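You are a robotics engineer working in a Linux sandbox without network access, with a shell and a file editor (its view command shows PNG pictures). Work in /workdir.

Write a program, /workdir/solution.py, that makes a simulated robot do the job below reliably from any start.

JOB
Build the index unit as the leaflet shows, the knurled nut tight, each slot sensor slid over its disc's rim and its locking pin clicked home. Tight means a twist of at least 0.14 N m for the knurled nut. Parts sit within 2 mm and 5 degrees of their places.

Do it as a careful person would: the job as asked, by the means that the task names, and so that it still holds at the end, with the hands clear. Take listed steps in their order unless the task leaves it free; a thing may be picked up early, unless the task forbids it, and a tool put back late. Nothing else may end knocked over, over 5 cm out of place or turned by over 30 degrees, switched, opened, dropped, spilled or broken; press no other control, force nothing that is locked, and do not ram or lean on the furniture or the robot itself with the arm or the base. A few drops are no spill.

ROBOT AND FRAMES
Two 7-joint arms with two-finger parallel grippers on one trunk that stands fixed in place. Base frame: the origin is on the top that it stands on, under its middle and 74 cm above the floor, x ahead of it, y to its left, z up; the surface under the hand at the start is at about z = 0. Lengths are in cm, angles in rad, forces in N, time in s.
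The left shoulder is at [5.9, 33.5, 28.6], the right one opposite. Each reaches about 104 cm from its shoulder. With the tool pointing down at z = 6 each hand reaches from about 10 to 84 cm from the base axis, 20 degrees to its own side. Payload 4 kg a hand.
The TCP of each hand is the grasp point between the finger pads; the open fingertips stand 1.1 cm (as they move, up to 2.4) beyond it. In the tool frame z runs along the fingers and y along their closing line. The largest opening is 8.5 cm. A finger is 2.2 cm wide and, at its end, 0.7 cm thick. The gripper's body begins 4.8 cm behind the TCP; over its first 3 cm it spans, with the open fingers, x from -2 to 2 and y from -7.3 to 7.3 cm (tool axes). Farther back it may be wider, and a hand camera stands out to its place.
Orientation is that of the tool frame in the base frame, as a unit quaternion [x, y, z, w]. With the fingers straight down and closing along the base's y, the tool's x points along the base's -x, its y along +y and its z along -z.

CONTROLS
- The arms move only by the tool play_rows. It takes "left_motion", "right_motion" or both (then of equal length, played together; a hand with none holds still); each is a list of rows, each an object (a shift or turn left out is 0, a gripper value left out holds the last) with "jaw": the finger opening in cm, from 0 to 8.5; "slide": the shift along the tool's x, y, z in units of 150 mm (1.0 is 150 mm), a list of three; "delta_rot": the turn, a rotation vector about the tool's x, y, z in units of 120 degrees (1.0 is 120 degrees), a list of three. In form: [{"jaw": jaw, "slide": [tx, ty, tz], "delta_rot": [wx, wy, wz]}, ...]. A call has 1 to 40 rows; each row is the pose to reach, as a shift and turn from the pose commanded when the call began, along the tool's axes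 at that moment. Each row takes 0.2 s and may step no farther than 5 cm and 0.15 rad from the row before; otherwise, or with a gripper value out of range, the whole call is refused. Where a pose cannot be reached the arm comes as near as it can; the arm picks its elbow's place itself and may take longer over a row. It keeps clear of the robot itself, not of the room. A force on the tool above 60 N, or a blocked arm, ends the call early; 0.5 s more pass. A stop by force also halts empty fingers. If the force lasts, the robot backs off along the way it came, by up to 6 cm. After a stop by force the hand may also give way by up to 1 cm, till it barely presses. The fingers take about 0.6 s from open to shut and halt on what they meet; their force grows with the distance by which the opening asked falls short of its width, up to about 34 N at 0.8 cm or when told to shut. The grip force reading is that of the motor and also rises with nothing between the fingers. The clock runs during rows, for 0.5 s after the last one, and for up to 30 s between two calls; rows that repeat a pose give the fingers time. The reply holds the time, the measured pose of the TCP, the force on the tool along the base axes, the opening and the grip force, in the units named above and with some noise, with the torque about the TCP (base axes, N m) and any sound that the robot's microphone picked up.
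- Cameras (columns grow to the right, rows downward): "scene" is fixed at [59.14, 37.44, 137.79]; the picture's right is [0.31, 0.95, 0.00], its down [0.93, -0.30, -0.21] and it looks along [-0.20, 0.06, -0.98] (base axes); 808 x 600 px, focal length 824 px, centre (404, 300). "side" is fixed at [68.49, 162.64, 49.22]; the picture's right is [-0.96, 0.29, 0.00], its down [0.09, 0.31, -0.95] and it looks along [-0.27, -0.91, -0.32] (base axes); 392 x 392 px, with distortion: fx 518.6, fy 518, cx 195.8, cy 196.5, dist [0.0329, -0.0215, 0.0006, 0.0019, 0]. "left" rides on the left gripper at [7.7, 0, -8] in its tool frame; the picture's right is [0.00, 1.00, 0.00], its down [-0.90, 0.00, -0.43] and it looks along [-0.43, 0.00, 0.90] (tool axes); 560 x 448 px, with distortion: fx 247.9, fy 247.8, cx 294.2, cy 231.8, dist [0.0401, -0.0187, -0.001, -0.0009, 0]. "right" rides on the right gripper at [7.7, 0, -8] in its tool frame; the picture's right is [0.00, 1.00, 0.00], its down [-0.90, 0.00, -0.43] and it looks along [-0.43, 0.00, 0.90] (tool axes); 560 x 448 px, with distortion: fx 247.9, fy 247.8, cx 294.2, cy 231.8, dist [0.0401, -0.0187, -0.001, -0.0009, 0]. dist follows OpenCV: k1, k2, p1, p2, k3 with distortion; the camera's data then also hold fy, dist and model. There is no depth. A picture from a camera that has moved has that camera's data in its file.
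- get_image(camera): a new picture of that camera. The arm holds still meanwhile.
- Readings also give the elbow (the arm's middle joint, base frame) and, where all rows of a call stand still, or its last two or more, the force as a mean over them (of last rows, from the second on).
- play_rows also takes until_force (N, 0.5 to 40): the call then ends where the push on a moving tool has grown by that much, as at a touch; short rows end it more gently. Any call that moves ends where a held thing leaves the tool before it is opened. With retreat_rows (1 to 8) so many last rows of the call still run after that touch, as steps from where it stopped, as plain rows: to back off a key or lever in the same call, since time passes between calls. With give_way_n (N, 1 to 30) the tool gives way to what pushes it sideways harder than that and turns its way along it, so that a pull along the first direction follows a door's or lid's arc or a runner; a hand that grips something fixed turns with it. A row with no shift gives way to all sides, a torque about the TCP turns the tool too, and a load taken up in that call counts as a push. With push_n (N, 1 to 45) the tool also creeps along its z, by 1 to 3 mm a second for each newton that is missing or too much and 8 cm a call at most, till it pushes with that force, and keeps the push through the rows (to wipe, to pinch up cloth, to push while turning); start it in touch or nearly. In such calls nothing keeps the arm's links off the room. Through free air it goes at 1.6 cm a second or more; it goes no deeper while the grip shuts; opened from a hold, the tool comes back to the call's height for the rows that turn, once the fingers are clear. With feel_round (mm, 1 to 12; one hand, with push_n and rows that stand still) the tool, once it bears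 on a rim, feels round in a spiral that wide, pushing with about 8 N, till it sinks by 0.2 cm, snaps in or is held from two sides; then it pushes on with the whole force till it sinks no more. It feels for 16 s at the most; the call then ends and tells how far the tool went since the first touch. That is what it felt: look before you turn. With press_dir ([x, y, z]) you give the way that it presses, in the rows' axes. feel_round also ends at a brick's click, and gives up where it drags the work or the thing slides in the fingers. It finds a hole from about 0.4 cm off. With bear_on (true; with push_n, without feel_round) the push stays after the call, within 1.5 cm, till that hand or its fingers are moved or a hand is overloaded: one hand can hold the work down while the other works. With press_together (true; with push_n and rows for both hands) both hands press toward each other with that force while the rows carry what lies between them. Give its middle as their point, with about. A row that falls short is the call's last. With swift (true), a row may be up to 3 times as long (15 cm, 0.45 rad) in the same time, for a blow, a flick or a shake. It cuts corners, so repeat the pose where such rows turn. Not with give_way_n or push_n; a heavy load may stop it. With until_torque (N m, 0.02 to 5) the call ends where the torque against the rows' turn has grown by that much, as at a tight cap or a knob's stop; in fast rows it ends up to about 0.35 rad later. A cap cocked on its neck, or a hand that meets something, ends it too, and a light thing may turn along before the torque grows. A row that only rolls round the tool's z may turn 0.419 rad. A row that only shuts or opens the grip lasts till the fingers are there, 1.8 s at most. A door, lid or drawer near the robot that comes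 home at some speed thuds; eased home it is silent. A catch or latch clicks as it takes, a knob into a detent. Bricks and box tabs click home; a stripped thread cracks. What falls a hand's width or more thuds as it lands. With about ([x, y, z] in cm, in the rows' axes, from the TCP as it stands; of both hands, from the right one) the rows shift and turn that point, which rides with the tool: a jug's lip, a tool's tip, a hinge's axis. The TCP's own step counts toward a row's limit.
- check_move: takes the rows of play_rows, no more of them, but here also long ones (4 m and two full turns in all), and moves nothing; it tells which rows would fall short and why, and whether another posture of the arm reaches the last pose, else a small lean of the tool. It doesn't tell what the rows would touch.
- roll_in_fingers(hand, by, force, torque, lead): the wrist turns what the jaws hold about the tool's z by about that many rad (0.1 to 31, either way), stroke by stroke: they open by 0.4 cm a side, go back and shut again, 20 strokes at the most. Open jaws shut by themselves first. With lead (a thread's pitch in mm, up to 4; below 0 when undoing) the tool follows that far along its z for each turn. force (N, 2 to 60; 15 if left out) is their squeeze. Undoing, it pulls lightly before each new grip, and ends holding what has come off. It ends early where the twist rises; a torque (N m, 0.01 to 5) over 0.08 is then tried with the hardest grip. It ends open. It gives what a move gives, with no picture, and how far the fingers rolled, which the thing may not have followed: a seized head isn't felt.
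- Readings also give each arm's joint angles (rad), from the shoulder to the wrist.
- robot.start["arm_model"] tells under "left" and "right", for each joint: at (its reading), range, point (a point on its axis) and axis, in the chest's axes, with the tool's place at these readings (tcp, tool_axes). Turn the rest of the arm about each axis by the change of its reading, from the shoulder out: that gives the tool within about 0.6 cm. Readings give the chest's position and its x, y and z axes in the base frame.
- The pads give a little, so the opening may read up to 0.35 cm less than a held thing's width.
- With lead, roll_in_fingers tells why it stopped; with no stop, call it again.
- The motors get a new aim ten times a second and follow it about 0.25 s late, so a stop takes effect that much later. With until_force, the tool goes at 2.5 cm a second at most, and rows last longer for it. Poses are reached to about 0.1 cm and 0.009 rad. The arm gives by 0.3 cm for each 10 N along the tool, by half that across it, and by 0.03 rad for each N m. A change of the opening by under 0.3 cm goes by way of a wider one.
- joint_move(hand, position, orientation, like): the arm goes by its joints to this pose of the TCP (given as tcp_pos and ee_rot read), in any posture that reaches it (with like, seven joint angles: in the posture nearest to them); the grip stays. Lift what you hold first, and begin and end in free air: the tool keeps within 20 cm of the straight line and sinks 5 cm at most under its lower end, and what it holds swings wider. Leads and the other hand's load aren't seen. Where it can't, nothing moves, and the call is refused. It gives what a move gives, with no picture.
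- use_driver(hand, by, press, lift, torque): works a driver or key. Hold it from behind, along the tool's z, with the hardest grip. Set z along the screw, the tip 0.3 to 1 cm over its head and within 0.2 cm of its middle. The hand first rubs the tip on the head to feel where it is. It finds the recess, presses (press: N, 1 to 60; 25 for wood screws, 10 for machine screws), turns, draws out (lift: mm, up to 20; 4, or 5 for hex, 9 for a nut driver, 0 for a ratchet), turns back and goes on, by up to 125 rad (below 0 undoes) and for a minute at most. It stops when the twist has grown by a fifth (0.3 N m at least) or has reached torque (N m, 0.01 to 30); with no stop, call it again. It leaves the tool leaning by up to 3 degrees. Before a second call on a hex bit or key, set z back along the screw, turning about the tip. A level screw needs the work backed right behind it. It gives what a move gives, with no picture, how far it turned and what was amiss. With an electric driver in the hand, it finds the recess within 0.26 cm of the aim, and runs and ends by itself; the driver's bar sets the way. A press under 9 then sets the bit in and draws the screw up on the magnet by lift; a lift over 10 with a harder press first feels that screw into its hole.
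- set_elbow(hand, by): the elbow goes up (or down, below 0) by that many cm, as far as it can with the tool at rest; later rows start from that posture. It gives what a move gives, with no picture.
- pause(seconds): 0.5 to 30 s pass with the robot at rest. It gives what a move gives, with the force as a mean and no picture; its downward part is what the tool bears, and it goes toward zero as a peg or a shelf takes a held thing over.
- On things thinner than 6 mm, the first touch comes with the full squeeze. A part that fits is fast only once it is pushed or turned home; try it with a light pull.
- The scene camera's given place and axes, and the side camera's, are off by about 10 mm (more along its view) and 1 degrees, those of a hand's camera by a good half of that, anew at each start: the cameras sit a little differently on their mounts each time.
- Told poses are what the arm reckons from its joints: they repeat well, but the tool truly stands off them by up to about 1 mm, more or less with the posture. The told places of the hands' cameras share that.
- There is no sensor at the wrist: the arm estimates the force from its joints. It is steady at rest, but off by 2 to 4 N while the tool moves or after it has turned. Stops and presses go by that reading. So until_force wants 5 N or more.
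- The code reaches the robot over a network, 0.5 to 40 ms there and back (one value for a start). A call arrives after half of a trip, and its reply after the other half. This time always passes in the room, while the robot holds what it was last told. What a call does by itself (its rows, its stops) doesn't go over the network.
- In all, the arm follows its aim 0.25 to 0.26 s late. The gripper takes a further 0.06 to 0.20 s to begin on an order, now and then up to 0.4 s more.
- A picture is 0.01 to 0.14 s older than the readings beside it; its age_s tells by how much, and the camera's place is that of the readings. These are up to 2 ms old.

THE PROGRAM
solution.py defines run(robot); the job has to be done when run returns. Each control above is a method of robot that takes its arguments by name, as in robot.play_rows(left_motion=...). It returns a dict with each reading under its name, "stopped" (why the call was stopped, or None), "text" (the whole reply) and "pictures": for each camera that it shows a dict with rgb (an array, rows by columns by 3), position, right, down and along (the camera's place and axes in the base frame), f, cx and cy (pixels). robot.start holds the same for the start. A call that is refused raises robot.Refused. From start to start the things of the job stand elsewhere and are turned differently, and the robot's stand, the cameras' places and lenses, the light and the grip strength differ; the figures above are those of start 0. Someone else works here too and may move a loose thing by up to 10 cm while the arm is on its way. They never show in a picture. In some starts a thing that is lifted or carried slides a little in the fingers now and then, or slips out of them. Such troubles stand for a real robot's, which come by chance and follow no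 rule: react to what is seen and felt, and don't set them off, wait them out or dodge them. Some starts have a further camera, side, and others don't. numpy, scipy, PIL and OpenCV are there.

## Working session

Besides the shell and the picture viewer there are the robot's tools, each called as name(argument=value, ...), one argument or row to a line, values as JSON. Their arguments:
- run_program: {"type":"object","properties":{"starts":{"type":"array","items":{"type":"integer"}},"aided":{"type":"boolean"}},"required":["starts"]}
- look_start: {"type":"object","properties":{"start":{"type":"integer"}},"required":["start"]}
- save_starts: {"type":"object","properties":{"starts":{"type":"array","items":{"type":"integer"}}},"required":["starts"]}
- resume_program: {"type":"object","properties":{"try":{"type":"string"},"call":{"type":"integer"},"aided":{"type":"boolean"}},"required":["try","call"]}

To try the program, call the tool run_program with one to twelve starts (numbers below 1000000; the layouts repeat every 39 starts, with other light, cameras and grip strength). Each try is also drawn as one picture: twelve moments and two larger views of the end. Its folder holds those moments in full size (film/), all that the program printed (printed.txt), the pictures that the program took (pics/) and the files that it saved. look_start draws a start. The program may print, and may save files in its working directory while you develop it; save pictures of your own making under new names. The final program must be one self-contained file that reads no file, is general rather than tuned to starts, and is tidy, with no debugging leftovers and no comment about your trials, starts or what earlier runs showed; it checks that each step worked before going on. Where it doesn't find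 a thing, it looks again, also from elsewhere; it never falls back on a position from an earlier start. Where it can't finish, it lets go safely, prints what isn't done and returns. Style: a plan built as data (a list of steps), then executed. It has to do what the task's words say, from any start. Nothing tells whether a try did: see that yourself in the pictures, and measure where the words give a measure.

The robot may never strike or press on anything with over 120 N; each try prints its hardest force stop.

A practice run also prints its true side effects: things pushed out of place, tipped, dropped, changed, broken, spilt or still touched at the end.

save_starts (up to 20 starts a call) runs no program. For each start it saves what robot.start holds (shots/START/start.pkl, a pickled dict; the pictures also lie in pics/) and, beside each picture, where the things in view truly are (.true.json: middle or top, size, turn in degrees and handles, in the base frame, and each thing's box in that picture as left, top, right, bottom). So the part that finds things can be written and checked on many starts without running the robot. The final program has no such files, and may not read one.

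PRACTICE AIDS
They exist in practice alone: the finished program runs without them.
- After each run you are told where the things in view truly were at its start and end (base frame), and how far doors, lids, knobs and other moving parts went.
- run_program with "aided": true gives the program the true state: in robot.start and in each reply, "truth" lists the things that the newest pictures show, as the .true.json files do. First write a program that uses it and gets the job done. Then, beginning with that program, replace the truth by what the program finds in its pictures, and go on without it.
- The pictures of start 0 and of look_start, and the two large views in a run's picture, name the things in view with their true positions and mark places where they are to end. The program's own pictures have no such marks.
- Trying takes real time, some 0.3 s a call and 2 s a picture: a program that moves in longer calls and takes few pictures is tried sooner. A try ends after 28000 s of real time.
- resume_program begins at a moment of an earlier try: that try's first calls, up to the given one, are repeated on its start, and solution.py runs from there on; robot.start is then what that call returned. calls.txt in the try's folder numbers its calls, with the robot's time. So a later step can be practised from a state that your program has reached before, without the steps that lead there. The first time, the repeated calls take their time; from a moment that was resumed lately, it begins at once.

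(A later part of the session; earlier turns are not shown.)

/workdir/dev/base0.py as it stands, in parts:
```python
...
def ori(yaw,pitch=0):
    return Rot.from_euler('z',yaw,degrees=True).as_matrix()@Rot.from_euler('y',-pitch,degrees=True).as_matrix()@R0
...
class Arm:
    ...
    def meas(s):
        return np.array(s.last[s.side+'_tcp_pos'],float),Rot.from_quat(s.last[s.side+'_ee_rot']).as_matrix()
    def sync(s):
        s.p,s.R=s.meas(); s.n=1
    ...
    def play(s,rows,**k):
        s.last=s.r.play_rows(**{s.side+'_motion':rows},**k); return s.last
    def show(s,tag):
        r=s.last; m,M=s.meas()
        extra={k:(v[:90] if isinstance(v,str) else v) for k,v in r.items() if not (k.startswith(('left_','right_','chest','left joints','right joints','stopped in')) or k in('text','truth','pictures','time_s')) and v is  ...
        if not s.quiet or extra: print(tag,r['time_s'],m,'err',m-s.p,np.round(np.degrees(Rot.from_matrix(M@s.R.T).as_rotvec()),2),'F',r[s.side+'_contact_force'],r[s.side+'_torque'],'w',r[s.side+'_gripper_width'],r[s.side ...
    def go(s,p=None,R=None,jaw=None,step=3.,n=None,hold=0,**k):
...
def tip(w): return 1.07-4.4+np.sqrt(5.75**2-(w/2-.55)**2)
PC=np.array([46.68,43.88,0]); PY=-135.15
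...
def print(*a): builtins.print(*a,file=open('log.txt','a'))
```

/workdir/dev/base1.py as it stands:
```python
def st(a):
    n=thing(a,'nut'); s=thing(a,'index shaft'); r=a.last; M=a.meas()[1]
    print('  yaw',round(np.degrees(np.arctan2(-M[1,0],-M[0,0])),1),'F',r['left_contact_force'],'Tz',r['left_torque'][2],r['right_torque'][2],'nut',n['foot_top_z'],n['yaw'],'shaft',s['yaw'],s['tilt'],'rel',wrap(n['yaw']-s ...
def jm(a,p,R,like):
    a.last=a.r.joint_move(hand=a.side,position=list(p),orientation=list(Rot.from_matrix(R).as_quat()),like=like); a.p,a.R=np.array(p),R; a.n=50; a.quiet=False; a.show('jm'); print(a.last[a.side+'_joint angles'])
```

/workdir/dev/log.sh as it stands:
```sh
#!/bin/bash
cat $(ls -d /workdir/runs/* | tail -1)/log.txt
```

```bash
cd /workdir && for i in 012 016 017; do echo == $i; sed -n '/^def run/,$p' runs/${i}_start0/solution.py; tail -42 runs/${i}_start0/log.txt | cut -c1-170; done
```

```text
== 012
def run(robot):
    a=Arm(robot); out=[]; a.quiet=True
    for k,(f,n) in enumerate([(10,2),(10,7),(42,14)]):
        a.go(n=8,push_n=f); st(a)
        for i in range(n):
            a.go(R=ori(10-280/n*(i+1)),n=max(3,20//n),push_n=f); st(a)
        z=a.meas()[0][2]
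        a.go(PC+(z+.03)*Z,ori(-270),n=3,hold=1); st(a)
        a.go(jaw=3.6); a.go(R=ori(-130),n=7); a.go(PC+(z+.03)*Z,R=ori(10),n=7); st(a)
        if k<2: a.go(jaw=0); st(a)
    a.go(a.p+5*Z)
  z [46.73, 43.92, 11.77] F [-1.7, -0.8, 10.9] Tz -0.38 nut [9.3, 10.7] 1 123.0 shaft -142.0 rel -95.0
  z [46.69, 43.88, 11.68] F [-6.2, -1.6, 9.8] Tz -0.16 nut [9.3, 10.7] 1 -17.0 shaft -144.0 rel 127.0
  z [46.7, 43.9, 11.61] F [-4.6, 0.0, 8.4] Tz -0.12 nut [9.2, 10.6] 0 -157.0 shaft -144.0 rel -13.0
  z [46.7, 43.9, 11.61] F [-1.6, -0.5, 4.0] Tz -0.18 nut [9.2, 10.6] 0 -157.0 shaft -144.0 rel -13.0
  z [46.68, 43.82, 11.6] F [-0.4, 1.1, -1.0] Tz -0.41 nut [9.2, 10.6] 0 -157.0 shaft -144.0 rel -13.0
  z [46.67, 43.85, 11.57] F [-0.5, 1.1, 0.0] Tz -0.39 nut [9.2, 10.6] 0 -157.0 shaft -144.0 rel -13.0
  z [46.69, 43.86, 11.57] F [-3.4, -0.1, 9.8] Tz -0.42 nut [9.2, 10.6] 0 -157.0 shaft -144.0 rel -13.0
  z [46.76, 43.91, 11.54] F [-3.0, -1.4, 11.2] Tz -0.21 nut [9.2, 10.6] 1 163.0 shaft -145.0 rel -52.0
  z [46.7, 43.85, 11.53] F [-3.9, -0.5, 7.9] Tz -0.25 nut [9.2, 10.6] 0 123.0 shaft -145.0 rel -92.0
  z [46.69, 43.87, 11.51] F [-4.9, -3.3, 9.0] Tz -0.21 nut [9.2, 10.6] 0 83.0 shaft -145.0 rel -132.0
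  z [46.74, 43.87, 11.5] F [-4.8, -2.7, 8.1] Tz -0.39 nut [9.2, 10.6] 1 43.0 shaft -145.0 rel -172.0
  z [46.74, 43.88, 11.48] F [-5.3, -2.9, 7.9] Tz -0.19 nut [9.1, 10.6] 1 3.0 shaft -153.0 rel 156.0
  z [46.73, 43.87, 11.47] F [-4.9, -1.8, 11.5] Tz -0.32 nut [9.1, 10.6] 1 -37.0 shaft 167.0 rel 156.0
  z [46.75, 43.92, 11.46] F [-5.6, -1.9, 11.1] Tz -0.46 nut [9.1, 10.6] 1 -77.0 shaft 127.0 rel 156.0
  z [46.68, 43.88, 11.46] F [-0.3, -0.1, 2.5] Tz -0.46 nut [9.2, 10.6] 0 -78.0 shaft 127.0 rel 155.0
  z [46.65, 43.86, 11.56] F [-0.2, 0.7, -0.3] Tz -0.4 nut [9.2, 10.6] 0 -78.0 shaft 127.0 rel 155.0
  z [46.66, 43.86, 11.57] F [-0.1, 0.5, 0.2] Tz -0.36 nut [9.2, 10.6] 0 -78.0 shaft 127.0 rel 155.0
  z [46.87, 43.92, 10.48] F [-6.5, -2.2, 43.6] Tz -0.16 nut [9.1, 10.6] 1 -78.0 shaft 127.0 rel 155.0
  z [46.92, 43.91, 10.46] F [-5.7, -4.2, 42.5] Tz -0.01 nut [9.1, 10.6] 1 -96.0 shaft 116.0 rel 148.0
  z [46.91, 43.84, 10.44] F [-8.2, -4.2, 41.4] Tz -0.04 nut [9.1, 10.6] 1 -117.0 shaft 97.0 rel 146.0
  z [46.87, 43.79, 10.44] F [-7.8, -4.5, 41.3] Tz -0.22 nut [9.1, 10.6] 1 -137.0 shaft 77.0 rel 146.0
  z [46.84, 43.76, 10.45] F [-10.3, -6.1, 44.4] Tz -0.19 nut [9.1, 10.6] 1 -156.0 shaft 58.0 rel 146.0
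  z [46.77, 43.76, 10.43] F [-10.0, -6.0, 42.6] Tz -0.09 nut [9.1, 10.6] 1 -176.0 shaft 38.0 rel 146.0
  z [46.75, 43.76, 10.43] F [-11.6, -5.8, 42.9] Tz -0.15 nut [9.1, 10.6] 1 164.0 shaft 18.0 rel 146.0
  z [46.73, 43.77, 10.43] F [-11.0, -6.3, 42.8] Tz -0.29 nut [9.1, 10.6] 1 144.0 shaft -1.0 rel 145.0
  z [46.75, 43.8, 10.44] F [-13.7, -6.2, 42.0] Tz -0.21 nut [9.1, 10.6] 2 124.0 shaft -21.0 rel 145.0
  z [46.68, 43.83, 10.43] F [-13.1, -3.3, 39.6] Tz -0.02 nut [9.1, 10.6] 1 104.0 shaft -41.0 rel 145.0
  z [46.71, 43.87, 10.43] F [-13.7, -4.8, 42.3] Tz 0.02 nut [9.1, 10.6] 1 85.0 shaft -60.0 rel 145.0
  z [46.72, 43.86, 10.43] F [-13.6, -3.3, 41.9] Tz -0.01 nut [9.1, 10.6] 1 64.0 shaft -80.0 rel 144.0
  z [46.75, 43.89, 10.42] F [-12.7, -3.1, 41.3] Tz 0.02 nut [9.1, 10.6] 1 45.0 shaft -99.0 rel 144.0
  z [46.77, 43.94, 10.42] F [-13.3, -1.8, 44.1] Tz 0.04 nut [9.1, 10.6] 1 26.0 shaft -119.0 rel 145.0
  z [46.81, 43.98, 10.44] F [-12.0, -2.0, 43.7] Tz -0.08 nut [9.1, 10.6] 1 5.0 shaft -139.0 rel 144.0
  z [46.71, 43.89, 10.43] F [-0.8, 0.0, 14.0] Tz -0.22 nut [9.1, 10.6] 1 6.0 shaft -139.0 rel 145.0
  z [46.65, 43.81, 10.34] F [-0.2, 1.2, 13.3] Tz -0.36 nut [9.2, 10.6] 0 -108.0 shaft 107.0 rel 145.0
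== 016
def run(robot):
    a=Arm(robot); b=Arm(robot,'right'); out=[]; a.quiet=True
    a.go(PC+Z*11.85,ori(-110)); st(a)
    for y in range(-115,-180,-10): a.go(R=ori(y)); st(a)
    a.go(R=ori(-110)); a.go(R=ori(-115))
    R=ori(38,55); zt=R[:,2]
    g=PC+Z*6.0-zt*(tip(5.5)-.9)
    b.go(g-zt*7,R,jaw=7); b.go(g,R,step=.5,until_force=8); b.go(jaw=0); out.append(b.pic()); 
    a.go(jaw=0); st(a)
    for y in range(-118,-181,-3):
        a.go(R=ori(y),hold=2); st(a)
    a.go(jaw=3.6); st(a)
    pickle.dump(out,open('views.pkl','wb'))
  yaw -110.2 F [-2.2, -0.5, -1.5] Tz -0.32 0.0 nut [9.2, 10.6] -78.0 shaft 127.0 0 rel 155.0 [126.0, 126.0, 127.0]
  yaw -114.7 F [-1.3, -1.1, -0.5] Tz -0.34 0.01 nut [9.2, 10.6] -78.0 shaft 127.0 0 rel 155.0 [126.0, 126.0, 127.0]
  yaw -125.2 F [-2.0, -1.3, -1.7] Tz -0.24 0.07 nut [9.2, 10.6] -78.0 shaft 127.0 0 rel 155.0 [126.0, 126.0, 127.0]
  yaw -135.0 F [-4.2, -1.2, -1.4] Tz -0.25 0.06 nut [9.2, 10.6] -78.0 shaft 127.0 0 rel 155.0 [126.0, 126.0, 127.0]
  yaw -145.1 F [-2.8, -1.0, -2.0] Tz -0.24 0.05 nut [9.2, 10.6] -78.0 shaft 127.0 0 rel 155.0 [126.0, 126.0, 127.0]
  yaw -154.9 F [-2.4, -1.4, -2.3] Tz -0.26 0.0 nut [9.2, 10.6] -78.0 shaft 127.0 0 rel 155.0 [126.0, 126.0, 127.0]
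  yaw -164.9 F [-3.5, -1.0, -1.7] Tz -0.17 -0.09 nut [9.2, 10.6] -78.0 shaft 127.0 0 rel 155.0 [126.0, 126.0, 127.0]
  yaw -175.0 F [-2.7, -0.6, -2.5] Tz -0.15 -0.09 nut [9.2, 10.6] -78.0 shaft 127.0 0 rel 155.0 [126.0, 126.0, 127.0]
go 330.6 [41.51 39.79 10.7 ] err [ 0.047 -0.014  0.064] [ 0.09 -0.11  0.35] F [-0.9, 0.9, 0.4] [-0.3, -0.22, -0.02] w 7.0 0.1 
go 334.1 [46.04 43.26  6.57] err [ 0.059 -0.074 -0.051] [ 0.02 -0.02 -0.11] F [-0.7, -0.5, 0.0] [0.11, -0.11, -0.01] w 7.0 0.0 
go 335.7 [46.01 43.34  6.65] err [0.009 0.031 0.046] [ 0.04 -0.11 -0.09] F [0.3, -1.6, 0.5] [0.13, 0.05, 0.05] w 5.47 33.8 
  yaw -115.0 F [-2.4, -1.1, -1.2] Tz -0.31 0.08 nut [9.2, 10.6] -77.0 shaft 127.0 0 rel 156.0 [127.0, 127.0, 129.0]
  yaw -118.2 F [-2.9, -1.2, 0.7] Tz -0.27 -0.03 nut [9.2, 10.6] -80.0 shaft 124.0 0 rel 156.0 [124.0, 127.0, 129.0]
  yaw -120.9 F [-2.7, -2.4, -1.9] Tz -0.22 -0.04 nut [9.2, 10.6] -83.0 shaft 121.0 0 rel 156.0 [121.0, 127.0, 129.0]
  yaw -123.8 F [-2.4, -1.9, -2.7] Tz -0.23 -0.07 nut [9.2, 10.6] -86.0 shaft 118.0 0 rel 156.0 [119.0, 127.0, 127.0]
  yaw -126.9 F [-2.8, -1.4, -1.7] Tz -0.32 -0.07 nut [9.2, 10.6] -89.0 shaft 115.0 0 rel 156.0 [116.0, 127.0, 124.0]
  yaw -129.9 F [-3.0, -0.6, -1.2] Tz -0.32 -0.06 nut [9.2, 10.6] -92.0 shaft 113.0 0 rel 155.0 [114.0, 127.0, 122.0]
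  yaw -133.0 F [-2.9, -1.6, -1.6] Tz -0.36 -0.17 nut [9.2, 10.6] -95.0 shaft 112.0 0 rel 153.0 [113.0, 127.0, 120.0]
  yaw -135.8 F [-2.9, -3.0, -1.4] Tz -0.25 -0.14 nut [9.2, 10.6] -98.0 shaft 110.0 0 rel 152.0 [111.0, 127.0, 119.0]
  yaw -138.8 F [-3.2, -1.2, -2.6] Tz -0.31 -0.02 nut [9.2, 10.6] -101.0 shaft 108.0 0 rel 151.0 [110.0, 127.0, 117.0]
  yaw -141.9 F [-2.5, -0.9, -2.1] Tz -0.25 -0.07 nut [9.2, 10.6] -104.0 shaft 106.0 0 rel 150.0 [108.0, 127.0, 115.0]
  yaw -144.7 F [-3.5, -2.9, -2.7] Tz -0.19 -0.15 nut [9.2, 10.6] -107.0 shaft 104.0 0 rel 149.0 [106.0, 127.0, 113.0]
  yaw -148.1 F [-3.6, -1.4, -1.6] Tz -0.25 -0.12 nut [9.2, 10.6] -110.0 shaft 101.0 0 rel 149.0 [104.0, 127.0, 110.0]
  yaw -151.0 F [-4.6, -2.9, -1.4] Tz -0.37 0.02 nut [9.2, 10.6] -113.0 shaft 99.0 0 rel 148.0 [103.0, 127.0, 108.0]
  yaw -154.0 F [-3.0, -1.0, -0.5] Tz -0.27 0.1 nut [9.2, 10.6] -116.0 shaft 97.0 0 rel 147.0 [101.0, 127.0, 106.0]
  yaw -157.0 F [-3.2, -3.0, -1.1] Tz -0.37 0.01 nut [9.2, 10.6] -119.0 shaft 95.0 0 rel 146.0 [100.0, 127.0, 104.0]
  yaw -159.9 F [-3.8, -4.0, -1.4] Tz -0.28 0.09 nut [9.2, 10.6] -122.0 shaft 93.0 0 rel 145.0 [98.0, 127.0, 102.0]
  yaw -162.6 F [-3.9, -2.5, -1.6] Tz -0.24 -0.05 nut [9.2, 10.6] -125.0 shaft 92.0 0 rel 143.0 [97.0, 127.0, 101.0]
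  yaw -165.8 F [-3.1, -4.1, -1.7] Tz -0.22 -0.22 nut [9.1, 10.6] -128.0 shaft 90.0 0 rel 142.0 [96.0, 127.0, 99.0]
  yaw -169.0 F [-4.5, -4.1, -1.9] Tz -0.17 -0.06 nut [9.1, 10.6] -131.0 shaft 87.0 0 rel 142.0 [94.0, 127.0, 96.0]
  yaw -172.0 F [-3.7, -3.6, -1.5] Tz -0.17 0.01 nut [9.1, 10.6] -134.0 shaft 85.0 0 rel 141.0 [92.0, 127.0, 94.0]
  yaw -174.8 F [-2.9, -2.4, -2.3] Tz -0.25 0.05 nut [9.1, 10.6] -137.0 shaft 82.0 0 rel 141.0 [89.0, 127.0, 91.0]
  yaw -177.9 F [-4.2, -4.3, -1.6] Tz -0.48 0.02 nut [9.1, 10.6] -140.0 shaft 79.0 0 rel 141.0 [86.0, 127.0, 88.0]
  yaw -177.9 F [-3.9, -1.9, -1.7] Tz -0.43 -0.04 nut [9.1, 10.6] -142.0 shaft 77.0 0 rel 141.0 [85.0, 127.0, 86.0]
== 017
def run(robot):
    a=Arm(robot); b=Arm(robot,'right'); out=[]
    h=pick(a,'nut',-30,2.6,.35,safe=15); a.quiet=True
    a.go(PC+Z*(h+12),ori(-30)); a.go(PC+Z*(h+10.5),ori(-30))
    a.go(PC+Z*(h+9.3),step=.1,until_force=6); st(a)
    for k in range(12):
        a.go(n=5,push_n=10); s0=thing(a,'index shaft')['yaw']
        for i in range(2):
            a.go(R=ori(-30-120*(i+1)),n=8,push_n=10); st(a)
        z=a.meas()[0][2]+.03
        done=abs(wrap(thing(a,'index shaft')['yaw']-s0))>15
        a.go(PC+z*Z,ori(-270),n=2,hold=1)
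        a.go(jaw=3.6); a.go(R=ori(-150),n=7); a.go(PC+z*Z,R=ori(-30),n=7); a.go(jaw=0)
        if done: break
    d=(thing(a,'index shaft')['yaw']-45)%180
    a.go(R=ori(-30-d)); a.go(jaw=3.6); a.go(R=ori(-100)); st(a)
    R=ori(45,55); zt=R[:,2]
    g=PC+Z*6.3-zt*(tip(1.1)-1.1)
    b.go([30,14,25],ori(0)); b.go(g-zt*7+12*Z,ori(38,75),jaw=3);  b.go(g-zt*7,R); b.go(g,R,step=.5,until_force=8); b.go(jaw=0)
    a.go(jaw=0); st(a)
    for y in range(-106,-191,-6):
        a.go(R=ori(y),hold=2); st(a)
    a.go(jaw=3.6); st(a)
  yaw 90.0 F [-2.6, -1.1, 10.3] Tz -0.09 -0.02 nut [9.8, 11.2] 122.0 shaft -136.0 0 rel -102.0 [108.0, 15.0, -168.0]
  yaw -150.2 F [-3.4, -2.7, 9.6] Tz 0.06 0.01 nut [9.8, 11.2] 1.0 shaft -137.0 1 rel 138.0 [108.0, 15.0, -168.0]
  yaw 90.3 F [-3.6, -2.3, 9.7] Tz -0.02 -0.01 nut [9.7, 11.1] -118.0 shaft -137.0 0 rel 19.0 [108.0, 15.0, -168.0]
  yaw -149.7 F [-4.2, -1.0, 8.3] Tz 0.03 -0.01 nut [9.7, 11.1] 121.0 shaft -138.0 0 rel -101.0 [108.0, 15.0, -168.0]
  yaw 89.9 F [-4.4, 0.1, 10.0] Tz 0.08 -0.07 nut [9.6, 11.1] 1.0 shaft -139.0 0 rel 140.0 [108.0, 15.0, -168.0]
  yaw -149.7 F [-4.6, -2.5, 7.8] Tz 0.03 -0.02 nut [9.6, 11.0] -118.0 shaft -139.0 0 rel 21.0 [108.0, 15.0, -168.0]
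  yaw 89.9 F [-3.7, -2.0, 8.6] Tz 0.0 -0.05 nut [9.6, 11.0] 122.0 shaft -140.0 1 rel -98.0 [108.0, 15.0, -168.0]
  yaw -149.8 F [-4.6, -1.8, 9.5] Tz 0.05 -0.06 nut [9.5, 11.0] 2.0 shaft -140.0 1 rel 142.0 [108.0, 15.0, -168.0]
  yaw 90.3 F [-3.5, -1.8, 11.0] Tz 0.0 -0.08 nut [9.5, 10.9] -118.0 shaft -141.0 0 rel 23.0 [108.0, 15.0, -168.0]
  yaw -149.7 F [-4.3, -1.6, 7.7] Tz -0.13 -0.04 nut [9.4, 10.9] 122.0 shaft -142.0 1 rel -96.0 [108.0, 15.0, -168.0]
  yaw 90.0 F [-4.3, -1.1, 9.2] Tz -0.12 -0.04 nut [9.4, 10.8] 2.0 shaft -143.0 0 rel 145.0 [108.0, 15.0, -168.0]
  yaw -149.9 F [-3.0, -2.0, 10.1] Tz -0.09 0.02 nut [9.3, 10.8] -118.0 shaft -144.0 1 rel 26.0 [108.0, 15.0, -168.0]
  yaw 89.7 F [-4.6, -1.0, 10.4] Tz 0.1 0.03 nut [9.3, 10.7] 122.0 shaft -144.0 1 rel -94.0 [108.0, 15.0, -168.0]
  yaw -149.9 F [-4.7, -1.5, 10.1] Tz -0.05 0.04 nut [9.3, 10.7] 2.0 shaft -145.0 1 rel 147.0 [108.0, 15.0, -168.0]
  yaw 90.2 F [-3.6, -0.5, 9.7] Tz 0.07 0.04 nut [9.2, 10.6] -118.0 shaft -146.0 0 rel 28.0 [108.0, 15.0, -168.0]
  yaw -150.1 F [-4.7, -2.6, 9.6] Tz 0.16 0.03 nut [9.2, 10.6] 122.0 shaft -147.0 0 rel -91.0 [108.0, 15.0, -168.0]
  yaw 90.0 F [-3.1, -1.9, 8.7] Tz 0.08 0.02 nut [9.1, 10.6] 2.0 shaft -156.0 0 rel 158.0 [108.0, 15.0, -168.0]
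  yaw -149.9 F [-4.0, -2.7, 10.1] Tz -0.17 0.05 nut [9.2, 10.6] -117.0 shaft 86.0 0 rel 157.0 [108.0, 15.0, -168.0]
  yaw 90.0 F [-2.2, -1.3, 10.1] Tz -0.09 0.05 nut [9.2, 10.6] 123.0 shaft -33.0 0 rel 156.0 [108.0, 15.0, -168.0]
  yaw -100.1 F [-2.2, -0.4, -0.9] Tz -0.03 0.05 nut [9.2, 10.6] 22.0 shaft -135.0 0 rel 157.0 [108.0, 15.0, -168.0]
go 239.8 [32.27 11.5  25.17] err [ 2.27 -2.5   0.17] [0. 0. 0.] F [0.3, -0.7, 0.1] [0.07, -0.13, -0.03] w 8.52 0.2 {'right hand out of reach, approached as far as the arm
go 243.7 [41.75 38.88 23.02] err [-0.111 -0.181 -0.052] [-0.04 -0.16 -0.13] F [-3.8, -3.6, 2.6] [-0.47, 0.07, -0.22] w 3.04 1.5 
go 245.4 [41.85 39.01 11.11] err [-0.011 -0.051  0.038] [-0.13 -0.07 -0.15] F [1.6, -1.5, 2.8] [-0.22, 0.24, 0.33] w 2.99 0.0 
go 249.6 [45.8  43.25  7.08] err [-0.115  0.135  0.023] [0.08 0.07 0.15] F [-2.3, 2.2, -2.1] [-0.03, -0.43, -0.33] w 2.99 0.2 
go 250.6 [45.92 43.06  7.01] err [ 0.043 -0.1   -0.055] [-0.15 -0.26 -0.09] F [-1.2, -0.2, -1.9] [-0.21, -0.48, -0.4] w 1.04 33.5 
  yaw -100.2 F [-3.0, 0.3, 2.0] Tz -0.08 -0.37 nut [9.2, 10.6] 21.0 shaft -136.0 0 rel 157.0 [108.0, 15.0, -168.0]
  yaw -105.9 F [-1.6, 0.0, -0.9] Tz 0.02 -0.45 nut [9.2, 10.6] 15.0 shaft -137.0 0 rel 152.0 [108.0, 15.0, -168.0]
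  yaw -111.8 F [-2.1, -1.3, -0.9] Tz 0.08 -0.39 nut [9.2, 10.6] 9.0 shaft -138.0 0 rel 147.0 [108.0, 15.0, -168.0]
  yaw -117.5 F [-2.2, -0.7, -1.3] Tz 0.15 -0.4 nut [9.2, 10.6] 5.0 shaft -139.0 0 rel 144.0 [108.0, 15.0, -168.0]
  yaw -123.7 F [-2.5, 0.0, -1.2] Tz 0.32 -0.49 nut [9.2, 10.6] 1.0 shaft -139.0 0 rel 140.0 [108.0, 15.0, -168.0]
  yaw -129.7 F [-2.2, -0.6, -0.9] Tz 0.28 -0.52 nut [9.2, 10.6] -5.0 shaft -139.0 0 rel 134.0 [108.0, 15.0, -168.0]
  yaw -135.7 F [-1.7, -1.5, -1.1] Tz 0.19 -0.58 nut [9.2, 10.6] -9.0 shaft -143.0 0 rel 134.0 [108.0, 15.0, -168.0]
  yaw -141.6 F [-2.0, -1.2, -1.3] Tz 0.29 -0.64 nut [9.2, 10.6] -14.0 shaft -149.0 0 rel 135.0 [108.0, 15.0, -168.0]
  yaw -147.8 F [-2.4, -0.9, -0.1] Tz 0.22 -0.54 nut [9.2, 10.6] -21.0 shaft -155.0 0 rel 134.0 [108.0, 15.0, -168.0]
  yaw -153.9 F [-1.9, -2.0, -0.2] Tz 0.09 -0.64 nut [9.2, 10.6] -27.0 shaft -162.0 0 rel 135.0 [108.0, 15.0, -168.0]
  yaw -160.0 F [-3.0, -4.4, -0.5] Tz 0.18 -0.64 nut [9.2, 10.6] -33.0 shaft -168.0 0 rel 135.0 [108.0, 15.0, -168.0]
  yaw -166.1 F [-3.8, -3.9, -0.2] Tz 0.14 -0.44 nut [9.2, 10.6] -39.0 shaft -174.0 0 rel 135.0 [108.0, 15.0, -168.0]
  yaw -171.7 F [-3.2, -2.1, -2.1] Tz 0.16 -0.34 nut [9.2, 10.6] -44.0 shaft -179.0 0 rel 135.0 [108.0, 15.0, -168.0]
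  yaw -178.1 F [-3.0, -2.2, -1.2] Tz 0.04 -0.39 nut [9.2, 10.6] -51.0 shaft 174.0 0 rel 135.0 [108.0, 15.0, -168.0]
  yaw 176.0 F [-2.7, -1.9, -1.0] Tz 0.03 -0.41 nut [9.1, 10.6] -57.0 shaft 168.0 0 rel 135.0 [108.0, 15.0, -168.0]
  yaw 170.0 F [-3.1, -3.4, -0.9] Tz 0.07 -0.48 nut [9.2, 10.6] -63.0 shaft 163.0 0 rel 134.0 [108.0, 15.0, -168.0]
  yaw 169.7 F [-1.7, -1.1, -0.5] Tz -0.24 -0.37 nut [9.2, 10.6] -63.0 shaft 163.0 0 rel 134.0 [108.0, 15.0, -168.0]
```

```bash
cd /workdir && cat dev/base0.py dev/base1.py > solution.py && cat >> solution.py <<'EOF'
def run(robot):
    a=Arm(robot); out=[]; a.quiet=True
    a.go(PC+Z*17)
    w=1.5
    jm(a,PC+Z*17,ori(-115),[-.3,.5,0,1.7,0,.9,-.5]); a.go(R=ori(-60)); a.go(jaw=w)
    for i in range(4):
        r=robot.pause(seconds=2); print(r['left_contact_force'],r['left_torque'])
    print(r['text'])
    z0=10.55+tip(w)
    a.go(PC+Z*(z0+.4)); a.quiet=True
    def mv(p,R,hold=0,**k):
        rows=a.rows(p,R,**k); a.play(rows+rows[-1:]*hold); a.p,a.R=p,R
        if a.last['stopped']: print(a.last['stopped'])
    def stroke(y0,y1,n):
        T=[];F=[]
        for y in np.linspace(y0,y1,n+1)[1:]:
            mv(a.p,ori(y),3)
            T.append(a.last['left_torque'][2]); F.append(a.last['left_contact_force'])
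            if a.p[2]<z0 and len(T)%2==0: st(a)
        print('stroke',np.mean(T[2:]),np.std(T[2:]),np.mean(F,0),T)
    stroke(-60,-180,12)
    for f in (30,42,52):
        mv(PC+Z*(z0+.4),ori(-60))
        mv(PC+Z*(z0-.5),a.R,step=.1)
        for i in range(4):
            F=np.array(a.last['left_contact_force']); m=a.meas()[0]
            p=a.p-Z*(f-F[2])*.04-np.r_[(m-PC)[:2]*1.,0]
            mv(p,a.R,2,step=.2); a.quiet=False; a.show('down'); a.quiet=True
        stroke(-60,-180,12)
        mv(PC+Z*(z0+.4),a.R,step=.3); st(a)
    mv(PC+Z*(z0+.4),ori(-60))
    stroke(-60,-180,12)
    a.go(PC+Z*20); st(a)
EOF
```

```text
(no output)
```

resume_program(
  try="012_start0",
  call=165,
  aided=true,
)

```text
start 0: the program ran to its end; ended at 469 s after 92 calls; force stops 0; side effects: none; picture: runs/021_start0/film.png
truly, at the start (base frame, cm): ball bearing middle [58.9, 52.6, 0.8], turned 120.0 degrees; index shaft middle [37.6, 58.5, 4.1], turned -75.0 degrees; timing pulley middle [40.8, 66.9, 0.9], turned 108.0 degrees; slotted disc middle [56.8, 64.7, 0.6], turned 15.0 degrees; spacer ring middle [47.1, 57.2, 0.5], turned 105.0 degrees; home disc middle [47.2, 73.6, 0.6], turned -168.0 degrees; short slot sensor middle [26.8, 16.8, 2.8], turned 19.0 degrees; tall slot sensor middle [32.1, 49.2, 3.9], turned 43.0 degrees; knurled nut middle [59.7, 45.7, 0.7], turned 0.0 degrees; locking pin middle [29.3, 35.4, 1.8], turned -120.0 degrees; locking pin middle [21.0, 35.8, 1.8], turned -61.0 degrees; index unit leaflet middle [57.9, 22.0, 13.3], turned -136.0 degrees; shaft board middle [35.7, 25.8, 1.1], turned -135.0 degrees
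truly, at the end (base frame, cm): ball bearing middle [46.7, 43.9, 2.5], turned 110.0 degrees; index shaft middle [46.7, 43.9, 5.9], turned -110.0 degrees; timing pulley middle [46.7, 43.9, 5.0], turned -110.0 degrees; slotted disc middle [46.7, 43.9, 6.5], turned -110.0 degrees; home disc middle [46.7, 43.9, 8.6], turned -109.0 degrees; short slot sensor middle [26.8, 16.8, 2.8], turned 19.0 degrees; tall slot sensor middle [32.1, 49.2, 3.9], turned 43.0 degrees; knurled nut middle [46.7, 43.9, 9.9], turned 25.0 degrees; locking pin middle [29.3, 35.4, 1.8], turned -120.0 degrees; locking pin middle [21.0, 35.8, 1.8], turned -61.0 degrees; index unit leaflet middle [57.9, 22.0, 13.3], turned -136.0 degrees; shaft board middle [35.7, 25.8, 1.1], turned -135.0 degrees
```

```bash
cd /workdir && dev/log.sh | cut -c1-260
```

```text
jm 315.6 [46.67 43.86 17.05] err [-0.01 -0.02  0.05] [-0.06  0.1  -0.  ] F [-3.8, -1.4, -1.1] [0.1, -0.79, -0.52] w 3.64 0.1 
[-0.075, 0.422, 0.262, 1.808, -0.131, 0.93, -0.742]
go 317.5 [46.66 43.94 16.97] err [-0.02  0.06 -0.03] [ 0.04 -0.16  0.16] F [-2.0, 0.6, -0.9] [0.11, -0.34, -0.24] w 3.64 0.1 
go 318.6 [46.68 43.84 16.99] err [ 0.    -0.041 -0.009] [-0.02 -0.25  0.15] F [-1.7, -0.8, -1.6] [0.25, -0.31, -0.22] w 1.51 0.1 
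[-0.8, -0.8, -1.7] [0.22, -0.17, -0.2]
[-0.9, -0.6, -1.6] [0.16, -0.18, -0.2]
[-0.9, -0.2, -1.9] [0.11, -0.15, -0.18]
[-0.9, -0.7, -2.2] [0.2, -0.17, -0.15]
time_s: 328.7
left_tcp_pos: [46.68, 43.84, 16.99]
left_ee_rot: [0.499, 0.867, 0.001, 0.002]
left_contact_force: [-0.9, -0.7, -2.2]
left_mean force: [-0.96, -0.59, -1.95]
left_torque: [0.2, -0.17, -0.15]
left_gripper_width: 1.51
left_gripper_force: 0.0
left_joint angles: [0.098, 0.442, 0.504, 1.82, -0.258, 0.941, -1.58]
left_elbow: [24.2, 31.8, 66.5]
right_tcp_pos: [37.16, 5.75, 25.54]
right_ee_rot: [0.0, 1.0, 0.0, 0.0]
right_contact_force: [0.5, 1.2, 0.0]
right_mean force: [0.29, 1.15, -0.14]
right_torque: [-0.35, -0.04, 0.07]
right_gripper_width: 8.52
right_gripper_force: 0.0
right_joint angles: [0.909, 0.487, 0.03, 1.384, -0.014, 1.272, 2.262]
right_elbow: [18.49, -17.8, 65.81]
chest position: [0.01, 0.02, 28.57]
chest axes: [[1.0, 0.0, 0.0], [0.0, 1.0, 0.0], [0.0, 0.0, 1.0]]
go 329.6 [46.69 43.86 13.3 ] err [ 0.01  -0.02  -0.067] [ 0.1  -0.05  0.15] F [-1.5, -0.8, -0.1] [-0.06, -0.36, -0.22] w 1.51 0.1 
stroke -0.32100000000000006 0.07422263805605402 [-2.533 -0.942 -1.892] [-0.24, -0.3, -0.25, -0.27, -0.34, -0.32, -0.23, -0.45, -0.41, -0.26, -0.27, -0.41]
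down 355.9 [46.75 43.9  12.95] err [0.11  0.01  1.303] [-0.37 -0.18 -0.1 ] F [-6.0, -2.5, 26.3] [-0.21, 0.2, -0.39] w 1.6 2.2 
down 357.0 [46.73 43.89 12.95] err [0.16  0.02  1.451] [-0.23 -0.4  -0.1 ] F [-5.6, -2.0, 28.0] [-0.22, 0.09, -0.34] w 1.56 1.5 
down 358.1 [46.73 43.89 12.95] err [0.21  0.03  1.531] [-0.23 -0.4  -0.1 ] F [-6.0, -2.2, 30.0] [-0.21, 0.06, -0.35] w 1.56 1.6 
down 359.2 [46.71 43.89 12.95] err [0.24  0.04  1.531] [-0.29 -0.5  -0.1 ] F [-4.4, -2.7, 29.7] [-0.16, 0.09, -0.34] w 1.56 1.3 
  yaw -79.8 F [-6.7, -3.1, 29.0] Tz -0.39 0.03 nut [9.1, 10.6] -97.0 shaft 116.0 0 rel 147.0 [116.0, 116.0, 117.0]
  yaw -100.1 F [-6.4, -2.6, 28.6] Tz -0.21 0.04 nut [9.1, 10.6] -117.0 shaft 96.0 0 rel 147.0 [96.0, 96.0, 97.0]
  yaw -119.9 F [-7.4, -3.7, 28.5] Tz -0.26 0.09 nut [9.1, 10.6] -137.0 shaft 77.0 1 rel 146.0 [76.0, 76.0, 77.0]
  yaw -139.8 F [-8.3, -2.8, 27.6] Tz -0.11 0.06 nut [9.1, 10.6] -157.0 shaft 57.0 1 rel 146.0 [56.0, 56.0, 57.0]
  yaw -159.7 F [-7.6, -2.4, 27.0] Tz -0.2 0.09 nut [9.1, 10.6] -177.0 shaft 37.0 1 rel 146.0 [36.0, 37.0, 37.0]
  yaw -179.8 F [-6.9, -5.2, 27.2] Tz -0.24 0.07 nut [9.1, 10.6] 163.0 shaft 18.0 1 rel 145.0 [17.0, 18.0, 18.0]
stroke -0.22800000000000004 0.11142710621747295 [-6.883 -3.492 27.942] [-0.42, -0.39, -0.16, -0.21, -0.26, -0.26, -0.03, -0.11, -0.42, -0.2, -0.39, -0.24]
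  yaw -179.8 F [-3.3, -2.0, -2.0] Tz -0.38 0.03 nut [9.2, 10.6] 163.0 shaft 18.0 0 rel 145.0 [17.0, 18.0, 18.0]
down 388.3 [46.78 43.95 12.93] err [0.15  0.12  1.735] [-0.31 -0.08 -0.  ] F [-7.0, -1.4, 34.3] [-0.25, 0.31, -0.33] w 1.6 3.1 
down 389.6 [46.78 43.95 12.92] err [0.25  0.19  2.033] [-0.37 -0.18 -0.  ] F [-6.5, -1.1, 39.2] [-0.19, 0.43, -0.34] w 1.6 3.7 
down 390.8 [46.75 43.93 12.92] err [0.32  0.24  2.145] [-0.23 -0.4  -0.  ] F [-5.3, -0.5, 41.4] [-0.1, 0.46, -0.34] w 1.6 2.4 
down 391.9 [46.75 43.9  12.92] err [0.39  0.26  2.169] [-0.02 -0.26  0.1 ] F [-5.0, 0.9, 42.6] [-0.08, 0.52, -0.38] w 1.6 3.3 
  yaw -79.6 F [-6.2, -1.2, 41.4] Tz -0.17 0.0 nut [9.1, 10.6] 144.0 shaft 7.0 0 rel 137.0 [6.0, 7.0, 7.0]
  yaw -99.9 F [-8.1, -2.3, 42.0] Tz -0.25 0.0 nut [9.1, 10.5] 124.0 shaft -11.0 0 rel 135.0 [-11.0, -11.0, -10.0]
  yaw -119.6 F [-6.5, -2.7, 41.4] Tz -0.29 0.02 nut [9.1, 10.5] 104.0 shaft -30.0 0 rel 134.0 [-31.0, -31.0, -30.0]
  yaw -139.7 F [-8.6, -2.5, 40.8] Tz -0.19 -0.02 nut [9.1, 10.5] 84.0 shaft -50.0 0 rel 134.0 [-51.0, -51.0, -50.0]
  yaw -159.8 F [-8.7, -2.9, 40.8] Tz -0.16 0.04 nut [9.1, 10.6] 64.0 shaft -70.0 0 rel 134.0 [-71.0, -71.0, -70.0]
  yaw -179.7 F [-8.6, -5.1, 41.0] Tz -0.1 0.03 nut [9.1, 10.6] 44.0 shaft -90.0 1 rel 134.0 [-91.0, -90.0, -90.0]
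stroke -0.199 0.06833008122342604 [-7.683 -2.533 41.375] [-0.13, -0.17, -0.27, -0.25, -0.25, -0.29, -0.25, -0.19, -0.11, -0.16, -0.12, -0.1]
  yaw -179.9 F [-2.0, -1.6, -1.8] Tz -0.48 0.02 nut [9.2, 10.6] 44.0 shaft -91.0 0 rel 135.0 [-91.0, -91.0, -90.0]
down 421.2 [46.79 43.95 12.93] err [0.13  0.09  2.119] [-0.35  0.07 -0.1 ] F [-9.7, -2.4, 42.0] [-0.46, 0.32, -0.25] w 1.63 4.9 
down 422.8 [46.78 43.94 12.93] err [0.23  0.15  2.519] [-0.37 -0.18 -0.  ] F [-10.4, -2.7, 50.0] [-0.44, 0.39, -0.27] w 1.63 4.5 
down 423.9 [46.76 43.93 12.93] err [0.31  0.2   2.599] [-0.27 -0.24 -0.  ] F [-9.6, -2.3, 51.7] [-0.4, 0.33, -0.26] w 1.63 4.7 
down 425.0 [46.75 43.92 12.93] err [0.38  0.24  2.611] [-0.27 -0.24 -0.  ] F [-9.3, -2.0, 51.5] [-0.35, 0.3, -0.25] w 1.63 4.5 
stopped in row 4 (left hand): the held thing left the tool; the commanded pose is now the measured one
  yaw -78.9 F [-2.8, -0.8, 1.8] Tz -0.27 0.01 nut [9.1, 10.6] 38.0 shaft -96.0 0 rel 134.0 [-97.0, -97.0, -96.0]
  yaw -98.8 F [-2.5, -2.2, 1.5] Tz -0.3 0.04 nut [9.1, 10.6] 36.0 shaft -99.0 0 rel 135.0 [-100.0, -99.0, -98.0]
  yaw -118.7 F [-3.9, -0.5, 1.7] Tz -0.17 0.02 nut [9.1, 10.6] 34.0 shaft -101.0 0 rel 135.0 [-102.0, -101.0, -100.0]
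  yaw -138.9 F [-3.2, -0.6, 1.6] Tz -0.22 0.04 nut [9.1, 10.6] 33.0 shaft -102.0 1 rel 135.0 [-102.0, -102.0, -101.0]
  yaw -158.7 F [-3.8, -2.6, 1.2] Tz -0.19 0.02 nut [9.1, 10.6] 29.0 shaft -106.0 0 rel 135.0 [-106.0, -106.0, -105.0]
  yaw -178.7 F [-4.3, -2.0, 2.0] Tz -0.26 0.03 nut [9.1, 10.6] 25.0 shaft -110.0 1 rel 135.0 [-110.0, -110.0, -109.0]
stroke -0.251 0.06788961628997471 [-3.308 -1.708  1.933] [-0.13, -0.27, -0.22, -0.3, -0.23, -0.17, -0.39, -0.22, -0.19, -0.19, -0.34, -0.26]
  yaw -178.6 F [-3.3, -1.5, -2.7] Tz -0.23 0.02 nut [9.2, 10.6] 25.0 shaft -110.0 0 rel 135.0 [-110.0, -110.0, -109.0]
stroke -0.32 0.05477225575051661 [-2.583 -1.075 -1.825] [-0.27, -0.37, -0.25, -0.34, -0.33, -0.39, -0.32, -0.25, -0.39, -0.23, -0.35, -0.35]
  yaw -178.7 F [-2.6, -1.6, -1.7] Tz -0.35 0.06 nut [9.2, 10.6] 25.0 shaft -110.0 0 rel 135.0 [-110.0, -110.0, -109.0]
```

```bash
cd /workdir && cat dev/base0.py dev/base1.py > solution.py && cat >> solution.py <<'EOF'
def run(robot):
    a=Arm(robot); out=[]; a.quiet=True
    a.go(PC+Z*17)
    w=1.4
    jm(a,PC+Z*17,ori(-115),[-.3,.5,0,1.7,0,.9,-.5]); a.go(R=ori(-60)); a.go(jaw=w)
    z0=10.55+tip(w)
    a.go(PC+Z*(z0+.4)); a.quiet=True
    def mv(p,R,hold=0,**k):
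        rows=a.rows(p,R,**k); a.play(rows+rows[-1:]*hold); a.p,a.R=p,R
        if a.last['stopped']: print(a.last['stopped']); a.sync()
    def stroke(tag,y0,y1,n,dz=2.15):
        mv(PC+Z*(z0+.4),ori(y0))
        mv(PC+Z*(z0-dz)-np.array([.15,.1,0])*dz,a.R,2,step=.15)
        T=[a.last['left_torque'][2]];F=[]
        for y in np.linspace(y0,y1,n+1)[1:]:
            mv(a.p,ori(y),2)
            T.append(a.last['left_torque'][2]); F.append(a.last['left_contact_force'])
            out.append((tag,{k:v for k,v in a.last.items() if k.startswith('left')}))
        print(tag,round(np.mean(T[4:]),3),round(np.std(T[4:]),3),np.mean(F,0),T); st(a)
        mv(PC+Z*(z0+.4),a.R,step=.3)
    stroke('tight',-60,-180,15)
    for i in range(4):
        stroke('back',-200,-40,20)
        stroke('free',-60,-180,15)
        stroke('seat',-60,-110,5)
        stroke('tight',-60,-180,15)
    a.go(PC+Z*20); st(a); pickle.dump(out,open('t.pkl','wb'))
EOF
```

```text
(no output)
```

resume_program(
  try="012_start0",
  call=165,
  aided=true,
)

```text
start 0: the program ran to its end; ended at 738 s after 292 calls; force stops 0; side effects: none; picture: runs/022_start0/film.png
truly, at the start (base frame, cm): ball bearing middle [58.9, 52.6, 0.8], turned 120.0 degrees; index shaft middle [37.6, 58.5, 4.1], turned -75.0 degrees; timing pulley middle [40.8, 66.9, 0.9], turned 108.0 degrees; slotted disc middle [56.8, 64.7, 0.6], turned 15.0 degrees; spacer ring middle [47.1, 57.2, 0.5], turned 105.0 degrees; home disc middle [47.2, 73.6, 0.6], turned -168.0 degrees; short slot sensor middle [26.8, 16.8, 2.8], turned 19.0 degrees; tall slot sensor middle [32.1, 49.2, 3.9], turned 43.0 degrees; knurled nut middle [59.7, 45.7, 0.7], turned 0.0 degrees; locking pin middle [29.3, 35.4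, 1.8], turned -120.0 degrees; locking pin middle [21.0, 35.8, 1.8], turned -61.0 degrees; index unit leaflet middle [57.9, 22.0, 13.3], turned -136.0 degrees; shaft board middle [35.7, 25.8, 1.1], turned -135.0 degrees
truly, at the end (base frame, cm): ball bearing middle [46.7, 43.9, 2.5], turned 105.0 degrees; index shaft middle [46.7, 43.9, 5.9], turned -142.0 degrees; timing pulley middle [46.7, 43.9, 5.0], turned -143.0 degrees; slotted disc middle [46.7, 43.9, 6.5], turned -143.0 degrees; home disc middle [46.7, 43.8, 8.6], turned -142.0 degrees; short slot sensor middle [26.8, 16.8, 2.8], turned 19.0 degrees; tall slot sensor middle [32.1, 49.2, 3.9], turned 43.0 degrees; knurled nut middle [46.7, 43.9, 9.9], turned -8.0 degrees; locking pin middle [29.3, 35.4, 1.8], turned -120.0 degrees; locking pin middle [21.0, 35.8, 1.8], turned -61.0 degrees; index unit leaflet middle [57.9, 22.0, 13.3], turned -136.0 degrees; shaft board middle [35.7, 25.8, 1.1], turned -135.0 degrees
```

```bash
cd /workdir && dev/log.sh | cut -c1-220
```

```text
jm 315.6 [46.67 43.86 17.05] err [-0.01 -0.02  0.05] [-0.06  0.1  -0.  ] F [-3.8, -1.4, -1.1] [0.1, -0.79, -0.52] w 3.64 0.1 
[-0.075, 0.422, 0.262, 1.808, -0.131, 0.93, -0.742]
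go 317.5 [46.66 43.94 16.97] err [-0.02  0.06 -0.03] [ 0.04 -0.16  0.16] F [-2.0, 0.6, -0.9] [0.11, -0.34, -0.24] w 3.64 0.1 
go 318.6 [46.68 43.84 16.99] err [ 0.    -0.041 -0.009] [-0.02 -0.25  0.15] F [-1.7, -0.8, -1.7] [0.25, -0.31, -0.22] w 1.45 0.1 
go 319.5 [46.7  43.84 13.35] err [ 0.02  -0.04  -0.018] [-0.06 -0.09  0.15] F [-1.1, 0.1, -0.8] [-0.02, -0.47, -0.21] w 1.45 0.1 
tight -0.151 0.075 [-8.187 -2.453 39.333] [-0.06, -0.04, 0.06, -0.21, -0.04, -0.11, -0.15, -0.21, -0.1, -0.16, -0.1, -0.15, -0.28, -0.06, -0.16, -0.29]
  yaw -179.8 F [-9.9, -1.5, 39.2] Tz -0.29 0.04 nut [9.1, 10.6] 166.0 shaft 31.0 1 rel 135.0 [30.0, 31.0, 31.0]
stopped in row 9 (left hand): the held thing left the tool; the commanded pose is now the measured one
back -0.358 0.116 [-7.895 -1.515 36.375] [-0.2, -0.33, -0.31, -0.4, -0.54, -0.38, -0.43, -0.31, -0.39, -0.5, -0.55, -0.3, -0.2, -0.34, -0.19, -0.33, -0.33, -0.33, -0.17, -0.27, -0.52]
  yaw -40.2 F [-5.2, -1.9, 36.8] Tz -0.52 0.09 nut [9.1, 10.6] -58.0 shaft 167.0 1 rel 135.0 [166.0, 166.0, 167.0]
stopped in row 9 (left hand): the held thing left the tool; the commanded pose is now the measured one
free -0.221 0.092 [-8.067 -1.007 39.753] [-0.09, 0.0, -0.07, -0.24, -0.25, -0.09, -0.26, -0.1, -0.23, -0.26, -0.22, -0.34, -0.28, -0.08, -0.16, -0.38]
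  yaw -179.5 F [-9.1, -0.5, 39.3] Tz -0.38 0.04 nut [9.1, 10.6] -177.0 shaft 49.0 0 rel 134.0 [48.0, 48.0, 49.0]
seat -0.14 0.0 [-7.3  -0.8  39.94] [-0.13, -0.11, -0.13, -0.17, -0.14, -0.14]
  yaw -109.5 F [-8.3, -0.5, 39.7] Tz -0.14 0.12 nut [9.1, 10.5] 134.0 shaft -1.0 0 rel 135.0 [-1.0, -1.0, -1.0]
tight -0.234 0.095 [-7.86  -1.54  39.093] [-0.36, -0.21, -0.01, -0.13, -0.38, -0.24, -0.25, -0.21, -0.08, -0.18, -0.36, -0.33, -0.25, -0.09, -0.14, -0.3]
  yaw -179.7 F [-8.9, -0.3, 38.5] Tz -0.3 0.07 nut [9.1, 10.6] 16.0 shaft -118.0 0 rel 134.0 [-119.0, -119.0, -118.0]
back -0.386 0.086 [-8.12  -2.325 39.835] [-0.18, -0.21, -0.22, -0.4, -0.37, -0.38, -0.45, -0.3, -0.25, -0.35, -0.32, -0.24, -0.38, -0.5, -0.41, -0.56, -0.41, -0.38, -0.33, -0.53, -0.41]
  yaw -40.1 F [-6.8, -1.1, 42.2] Tz -0.41 0.08 nut [9.1, 10.5] 171.0 shaft 36.0 0 rel 135.0 [35.0, 35.0, 36.0]
free -0.198 0.12 [-8.413 -1.08  39.727] [-0.06, -0.07, -0.15, -0.28, -0.13, -0.09, -0.17, -0.37, -0.24, -0.36, -0.27, -0.05, 0.05, -0.21, -0.27, -0.26]
  yaw -179.9 F [-7.9, -1.2, 38.7] Tz -0.26 -0.01 nut [9.1, 10.6] 54.0 shaft -80.0 1 rel 134.0 [-81.0, -81.0, -80.0]
seat -0.11 0.05 [-6.78 -0.92 39.48] [-0.06, -0.23, -0.13, -0.18, -0.06, -0.16]
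  yaw -109.6 F [-7.6, -1.4, 38.1] Tz -0.16 0.01 nut [9.1, 10.5] 6.0 shaft -128.0 0 rel 134.0 [-129.0, -129.0, -128.0]
tight -0.178 0.116 [-7.167 -1.407 39.3  ] [-0.15, -0.34, -0.1, -0.19, -0.1, -0.14, -0.19, -0.39, -0.18, -0.17, -0.2, -0.31, -0.23, -0.21, 0.11, -0.12]
  yaw -179.8 F [-8.2, -1.7, 39.8] Tz -0.12 -0.13 nut [9.1, 10.5] -112.0 shaft 113.0 0 rel 135.0 [113.0, 113.0, 113.0]
back -0.382 0.084 [-8.235 -2.42  39.91 ] [-0.35, -0.35, -0.35, -0.37, -0.45, -0.41, -0.3, -0.29, -0.47, -0.4, -0.49, -0.28, -0.42, -0.35, -0.36, -0.38, -0.3, -0.36, -0.23, -0.56, -0.45]
  yaw -40.2 F [-7.7, -1.8, 40.8] Tz -0.45 -0.02 nut [9.1, 10.5] 41.0 shaft -94.0 0 rel 135.0 [-94.0, -94.0, -94.0]
free -0.227 0.089 [-7.56  -1.567 39.333] [-0.2, -0.19, -0.3, -0.17, -0.22, -0.31, -0.29, -0.11, -0.07, -0.22, -0.11, -0.34, -0.29, -0.16, -0.32, -0.28]
  yaw -179.5 F [-6.4, -1.6, 38.5] Tz -0.28 0.0 nut [9.1, 10.6] -78.0 shaft 148.0 0 rel 134.0 [147.0, 147.0, 148.0]
seat -0.26 0.02 [-6.92 -1.54 39.76] [-0.32, -0.02, -0.12, -0.29, -0.24, -0.28]
  yaw -109.7 F [-8.1, -1.8, 39.2] Tz -0.28 0.04 nut [9.1, 10.5] -122.0 shaft 104.0 0 rel 134.0 [103.0, 103.0, 104.0]
tight -0.186 0.078 [-7.867 -1.36  39.393] [-0.11, -0.05, -0.14, -0.07, -0.13, -0.22, -0.2, -0.04, -0.28, -0.12, -0.11, -0.26, -0.14, -0.23, -0.32, -0.18]
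  yaw -179.5 F [-7.5, 0.0, 39.3] Tz -0.18 -0.01 nut [9.1, 10.6] 123.0 shaft -12.0 0 rel 135.0 [-12.0, -12.0, -12.0]
back -0.324 0.142 [-8.14  -2.555 39.88 ] [-0.37, -0.55, -0.32, -0.23, -0.27, -0.23, -0.1, -0.1, -0.32, -0.38, -0.32, -0.48, -0.41, -0.46, -0.58, -0.48, -0.04, -0.28, -0.37, -0.3, -0.38]
  yaw -40.4 F [-6.2, -2.4, 40.2] Tz -0.38 0.03 nut [9.1, 10.5] -84.0 shaft 140.0 0 rel 136.0 [140.0, 140.0, 140.0]
free -0.214 0.059 [-6.827 -1.42  39.58 ] [-0.25, -0.19, -0.13, -0.13, -0.19, -0.26, -0.29, -0.16, -0.26, -0.26, -0.2, -0.2, -0.18, -0.29, -0.2, -0.08]
  yaw -179.8 F [-7.2, -1.7, 39.5] Tz -0.08 0.01 nut [9.1, 10.5] 156.0 shaft 22.0 0 rel 134.0 [21.0, 21.0, 22.0]
seat -0.19 0.03 [-7.2  -1.68 40.46] [-0.12, -0.2, -0.13, -0.28, -0.22, -0.16]
  yaw -109.6 F [-7.1, -2.0, 40.3] Tz -0.16 -0.04 nut [9.1, 10.5] 107.0 shaft -27.0 0 rel 134.0 [-28.0, -28.0, -27.0]
tight -0.2 0.086 [-7.413 -2.033 39.627] [-0.34, -0.18, -0.19, -0.07, -0.06, -0.2, -0.11, -0.12, -0.22, -0.22, -0.28, -0.18, -0.34, -0.25, -0.32, -0.1]
  yaw -179.8 F [-7.1, -1.2, 39.3] Tz -0.1 0.01 nut [9.1, 10.5] -8.0 shaft -142.0 0 rel 134.0 [-143.0, -143.0, -142.0]
  yaw -180.0 F [-3.5, -1.0, -2.4] Tz -0.44 0.08 nut [9.2, 10.6] -8.0 shaft -142.0 0 rel 134.0 [-143.0, -143.0, -142.0]
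```

```bash
cd /workdir && cat dev/base0.py dev/base1.py > solution.py && cat >> solution.py <<'EOF'
def run(robot):
    a=Arm(robot); out=[]; a.quiet=True
    a.go(PC+Z*17)
    w=1.4
    jm(a,PC+Z*17,ori(-115),[-.3,.5,0,1.7,0,.9,-.5]); a.go(R=ori(-60)); a.go(jaw=w)
    z0=10.55+tip(w)
    a.go(PC+Z*(z0+.4)); a.quiet=True
    def mv(p,R,hold=0,kw={},**k):
        rows=a.rows(p,R,**k); a.play(rows+rows[-1:]*hold,**kw); a.p,a.R=p,R
        if a.last['stopped']:
            a.sync()
            return a.last['stopped'][11:50]
    def press(dz=2.15): mv(PC+Z*(z0-dz)-np.array([.15,.1,0])*dz,a.R,2,step=.15)
    press(); T=[]
    for i in range(16):
        s=mv(a.p,ori(-100+40*(i%2))); T.append(a.last['left_torque'][2])
        if s: print(s); press()
    print(T[::2],T[1::2],(np.mean(T[::2])-np.mean(T[1::2]))/2); st(a)
    for dz in (2.15,-.4):
      for th in (.1,.15,.2,.25,.3,.35,.4):
        res=[]
        for y in (-60,-90,-120,-150):
            mv(PC+Z*(z0+.4),a.R,step=.5); mv(a.p,ori(y)); press(dz)
            res.append(mv(a.p,ori(y-24),n=6,kw=dict(until_torque=th)))
        print(dz,th,res)
    mv(PC+Z*(z0+.4),a.R,step=.5); st(a)
EOF
```

```text
(no output)
```

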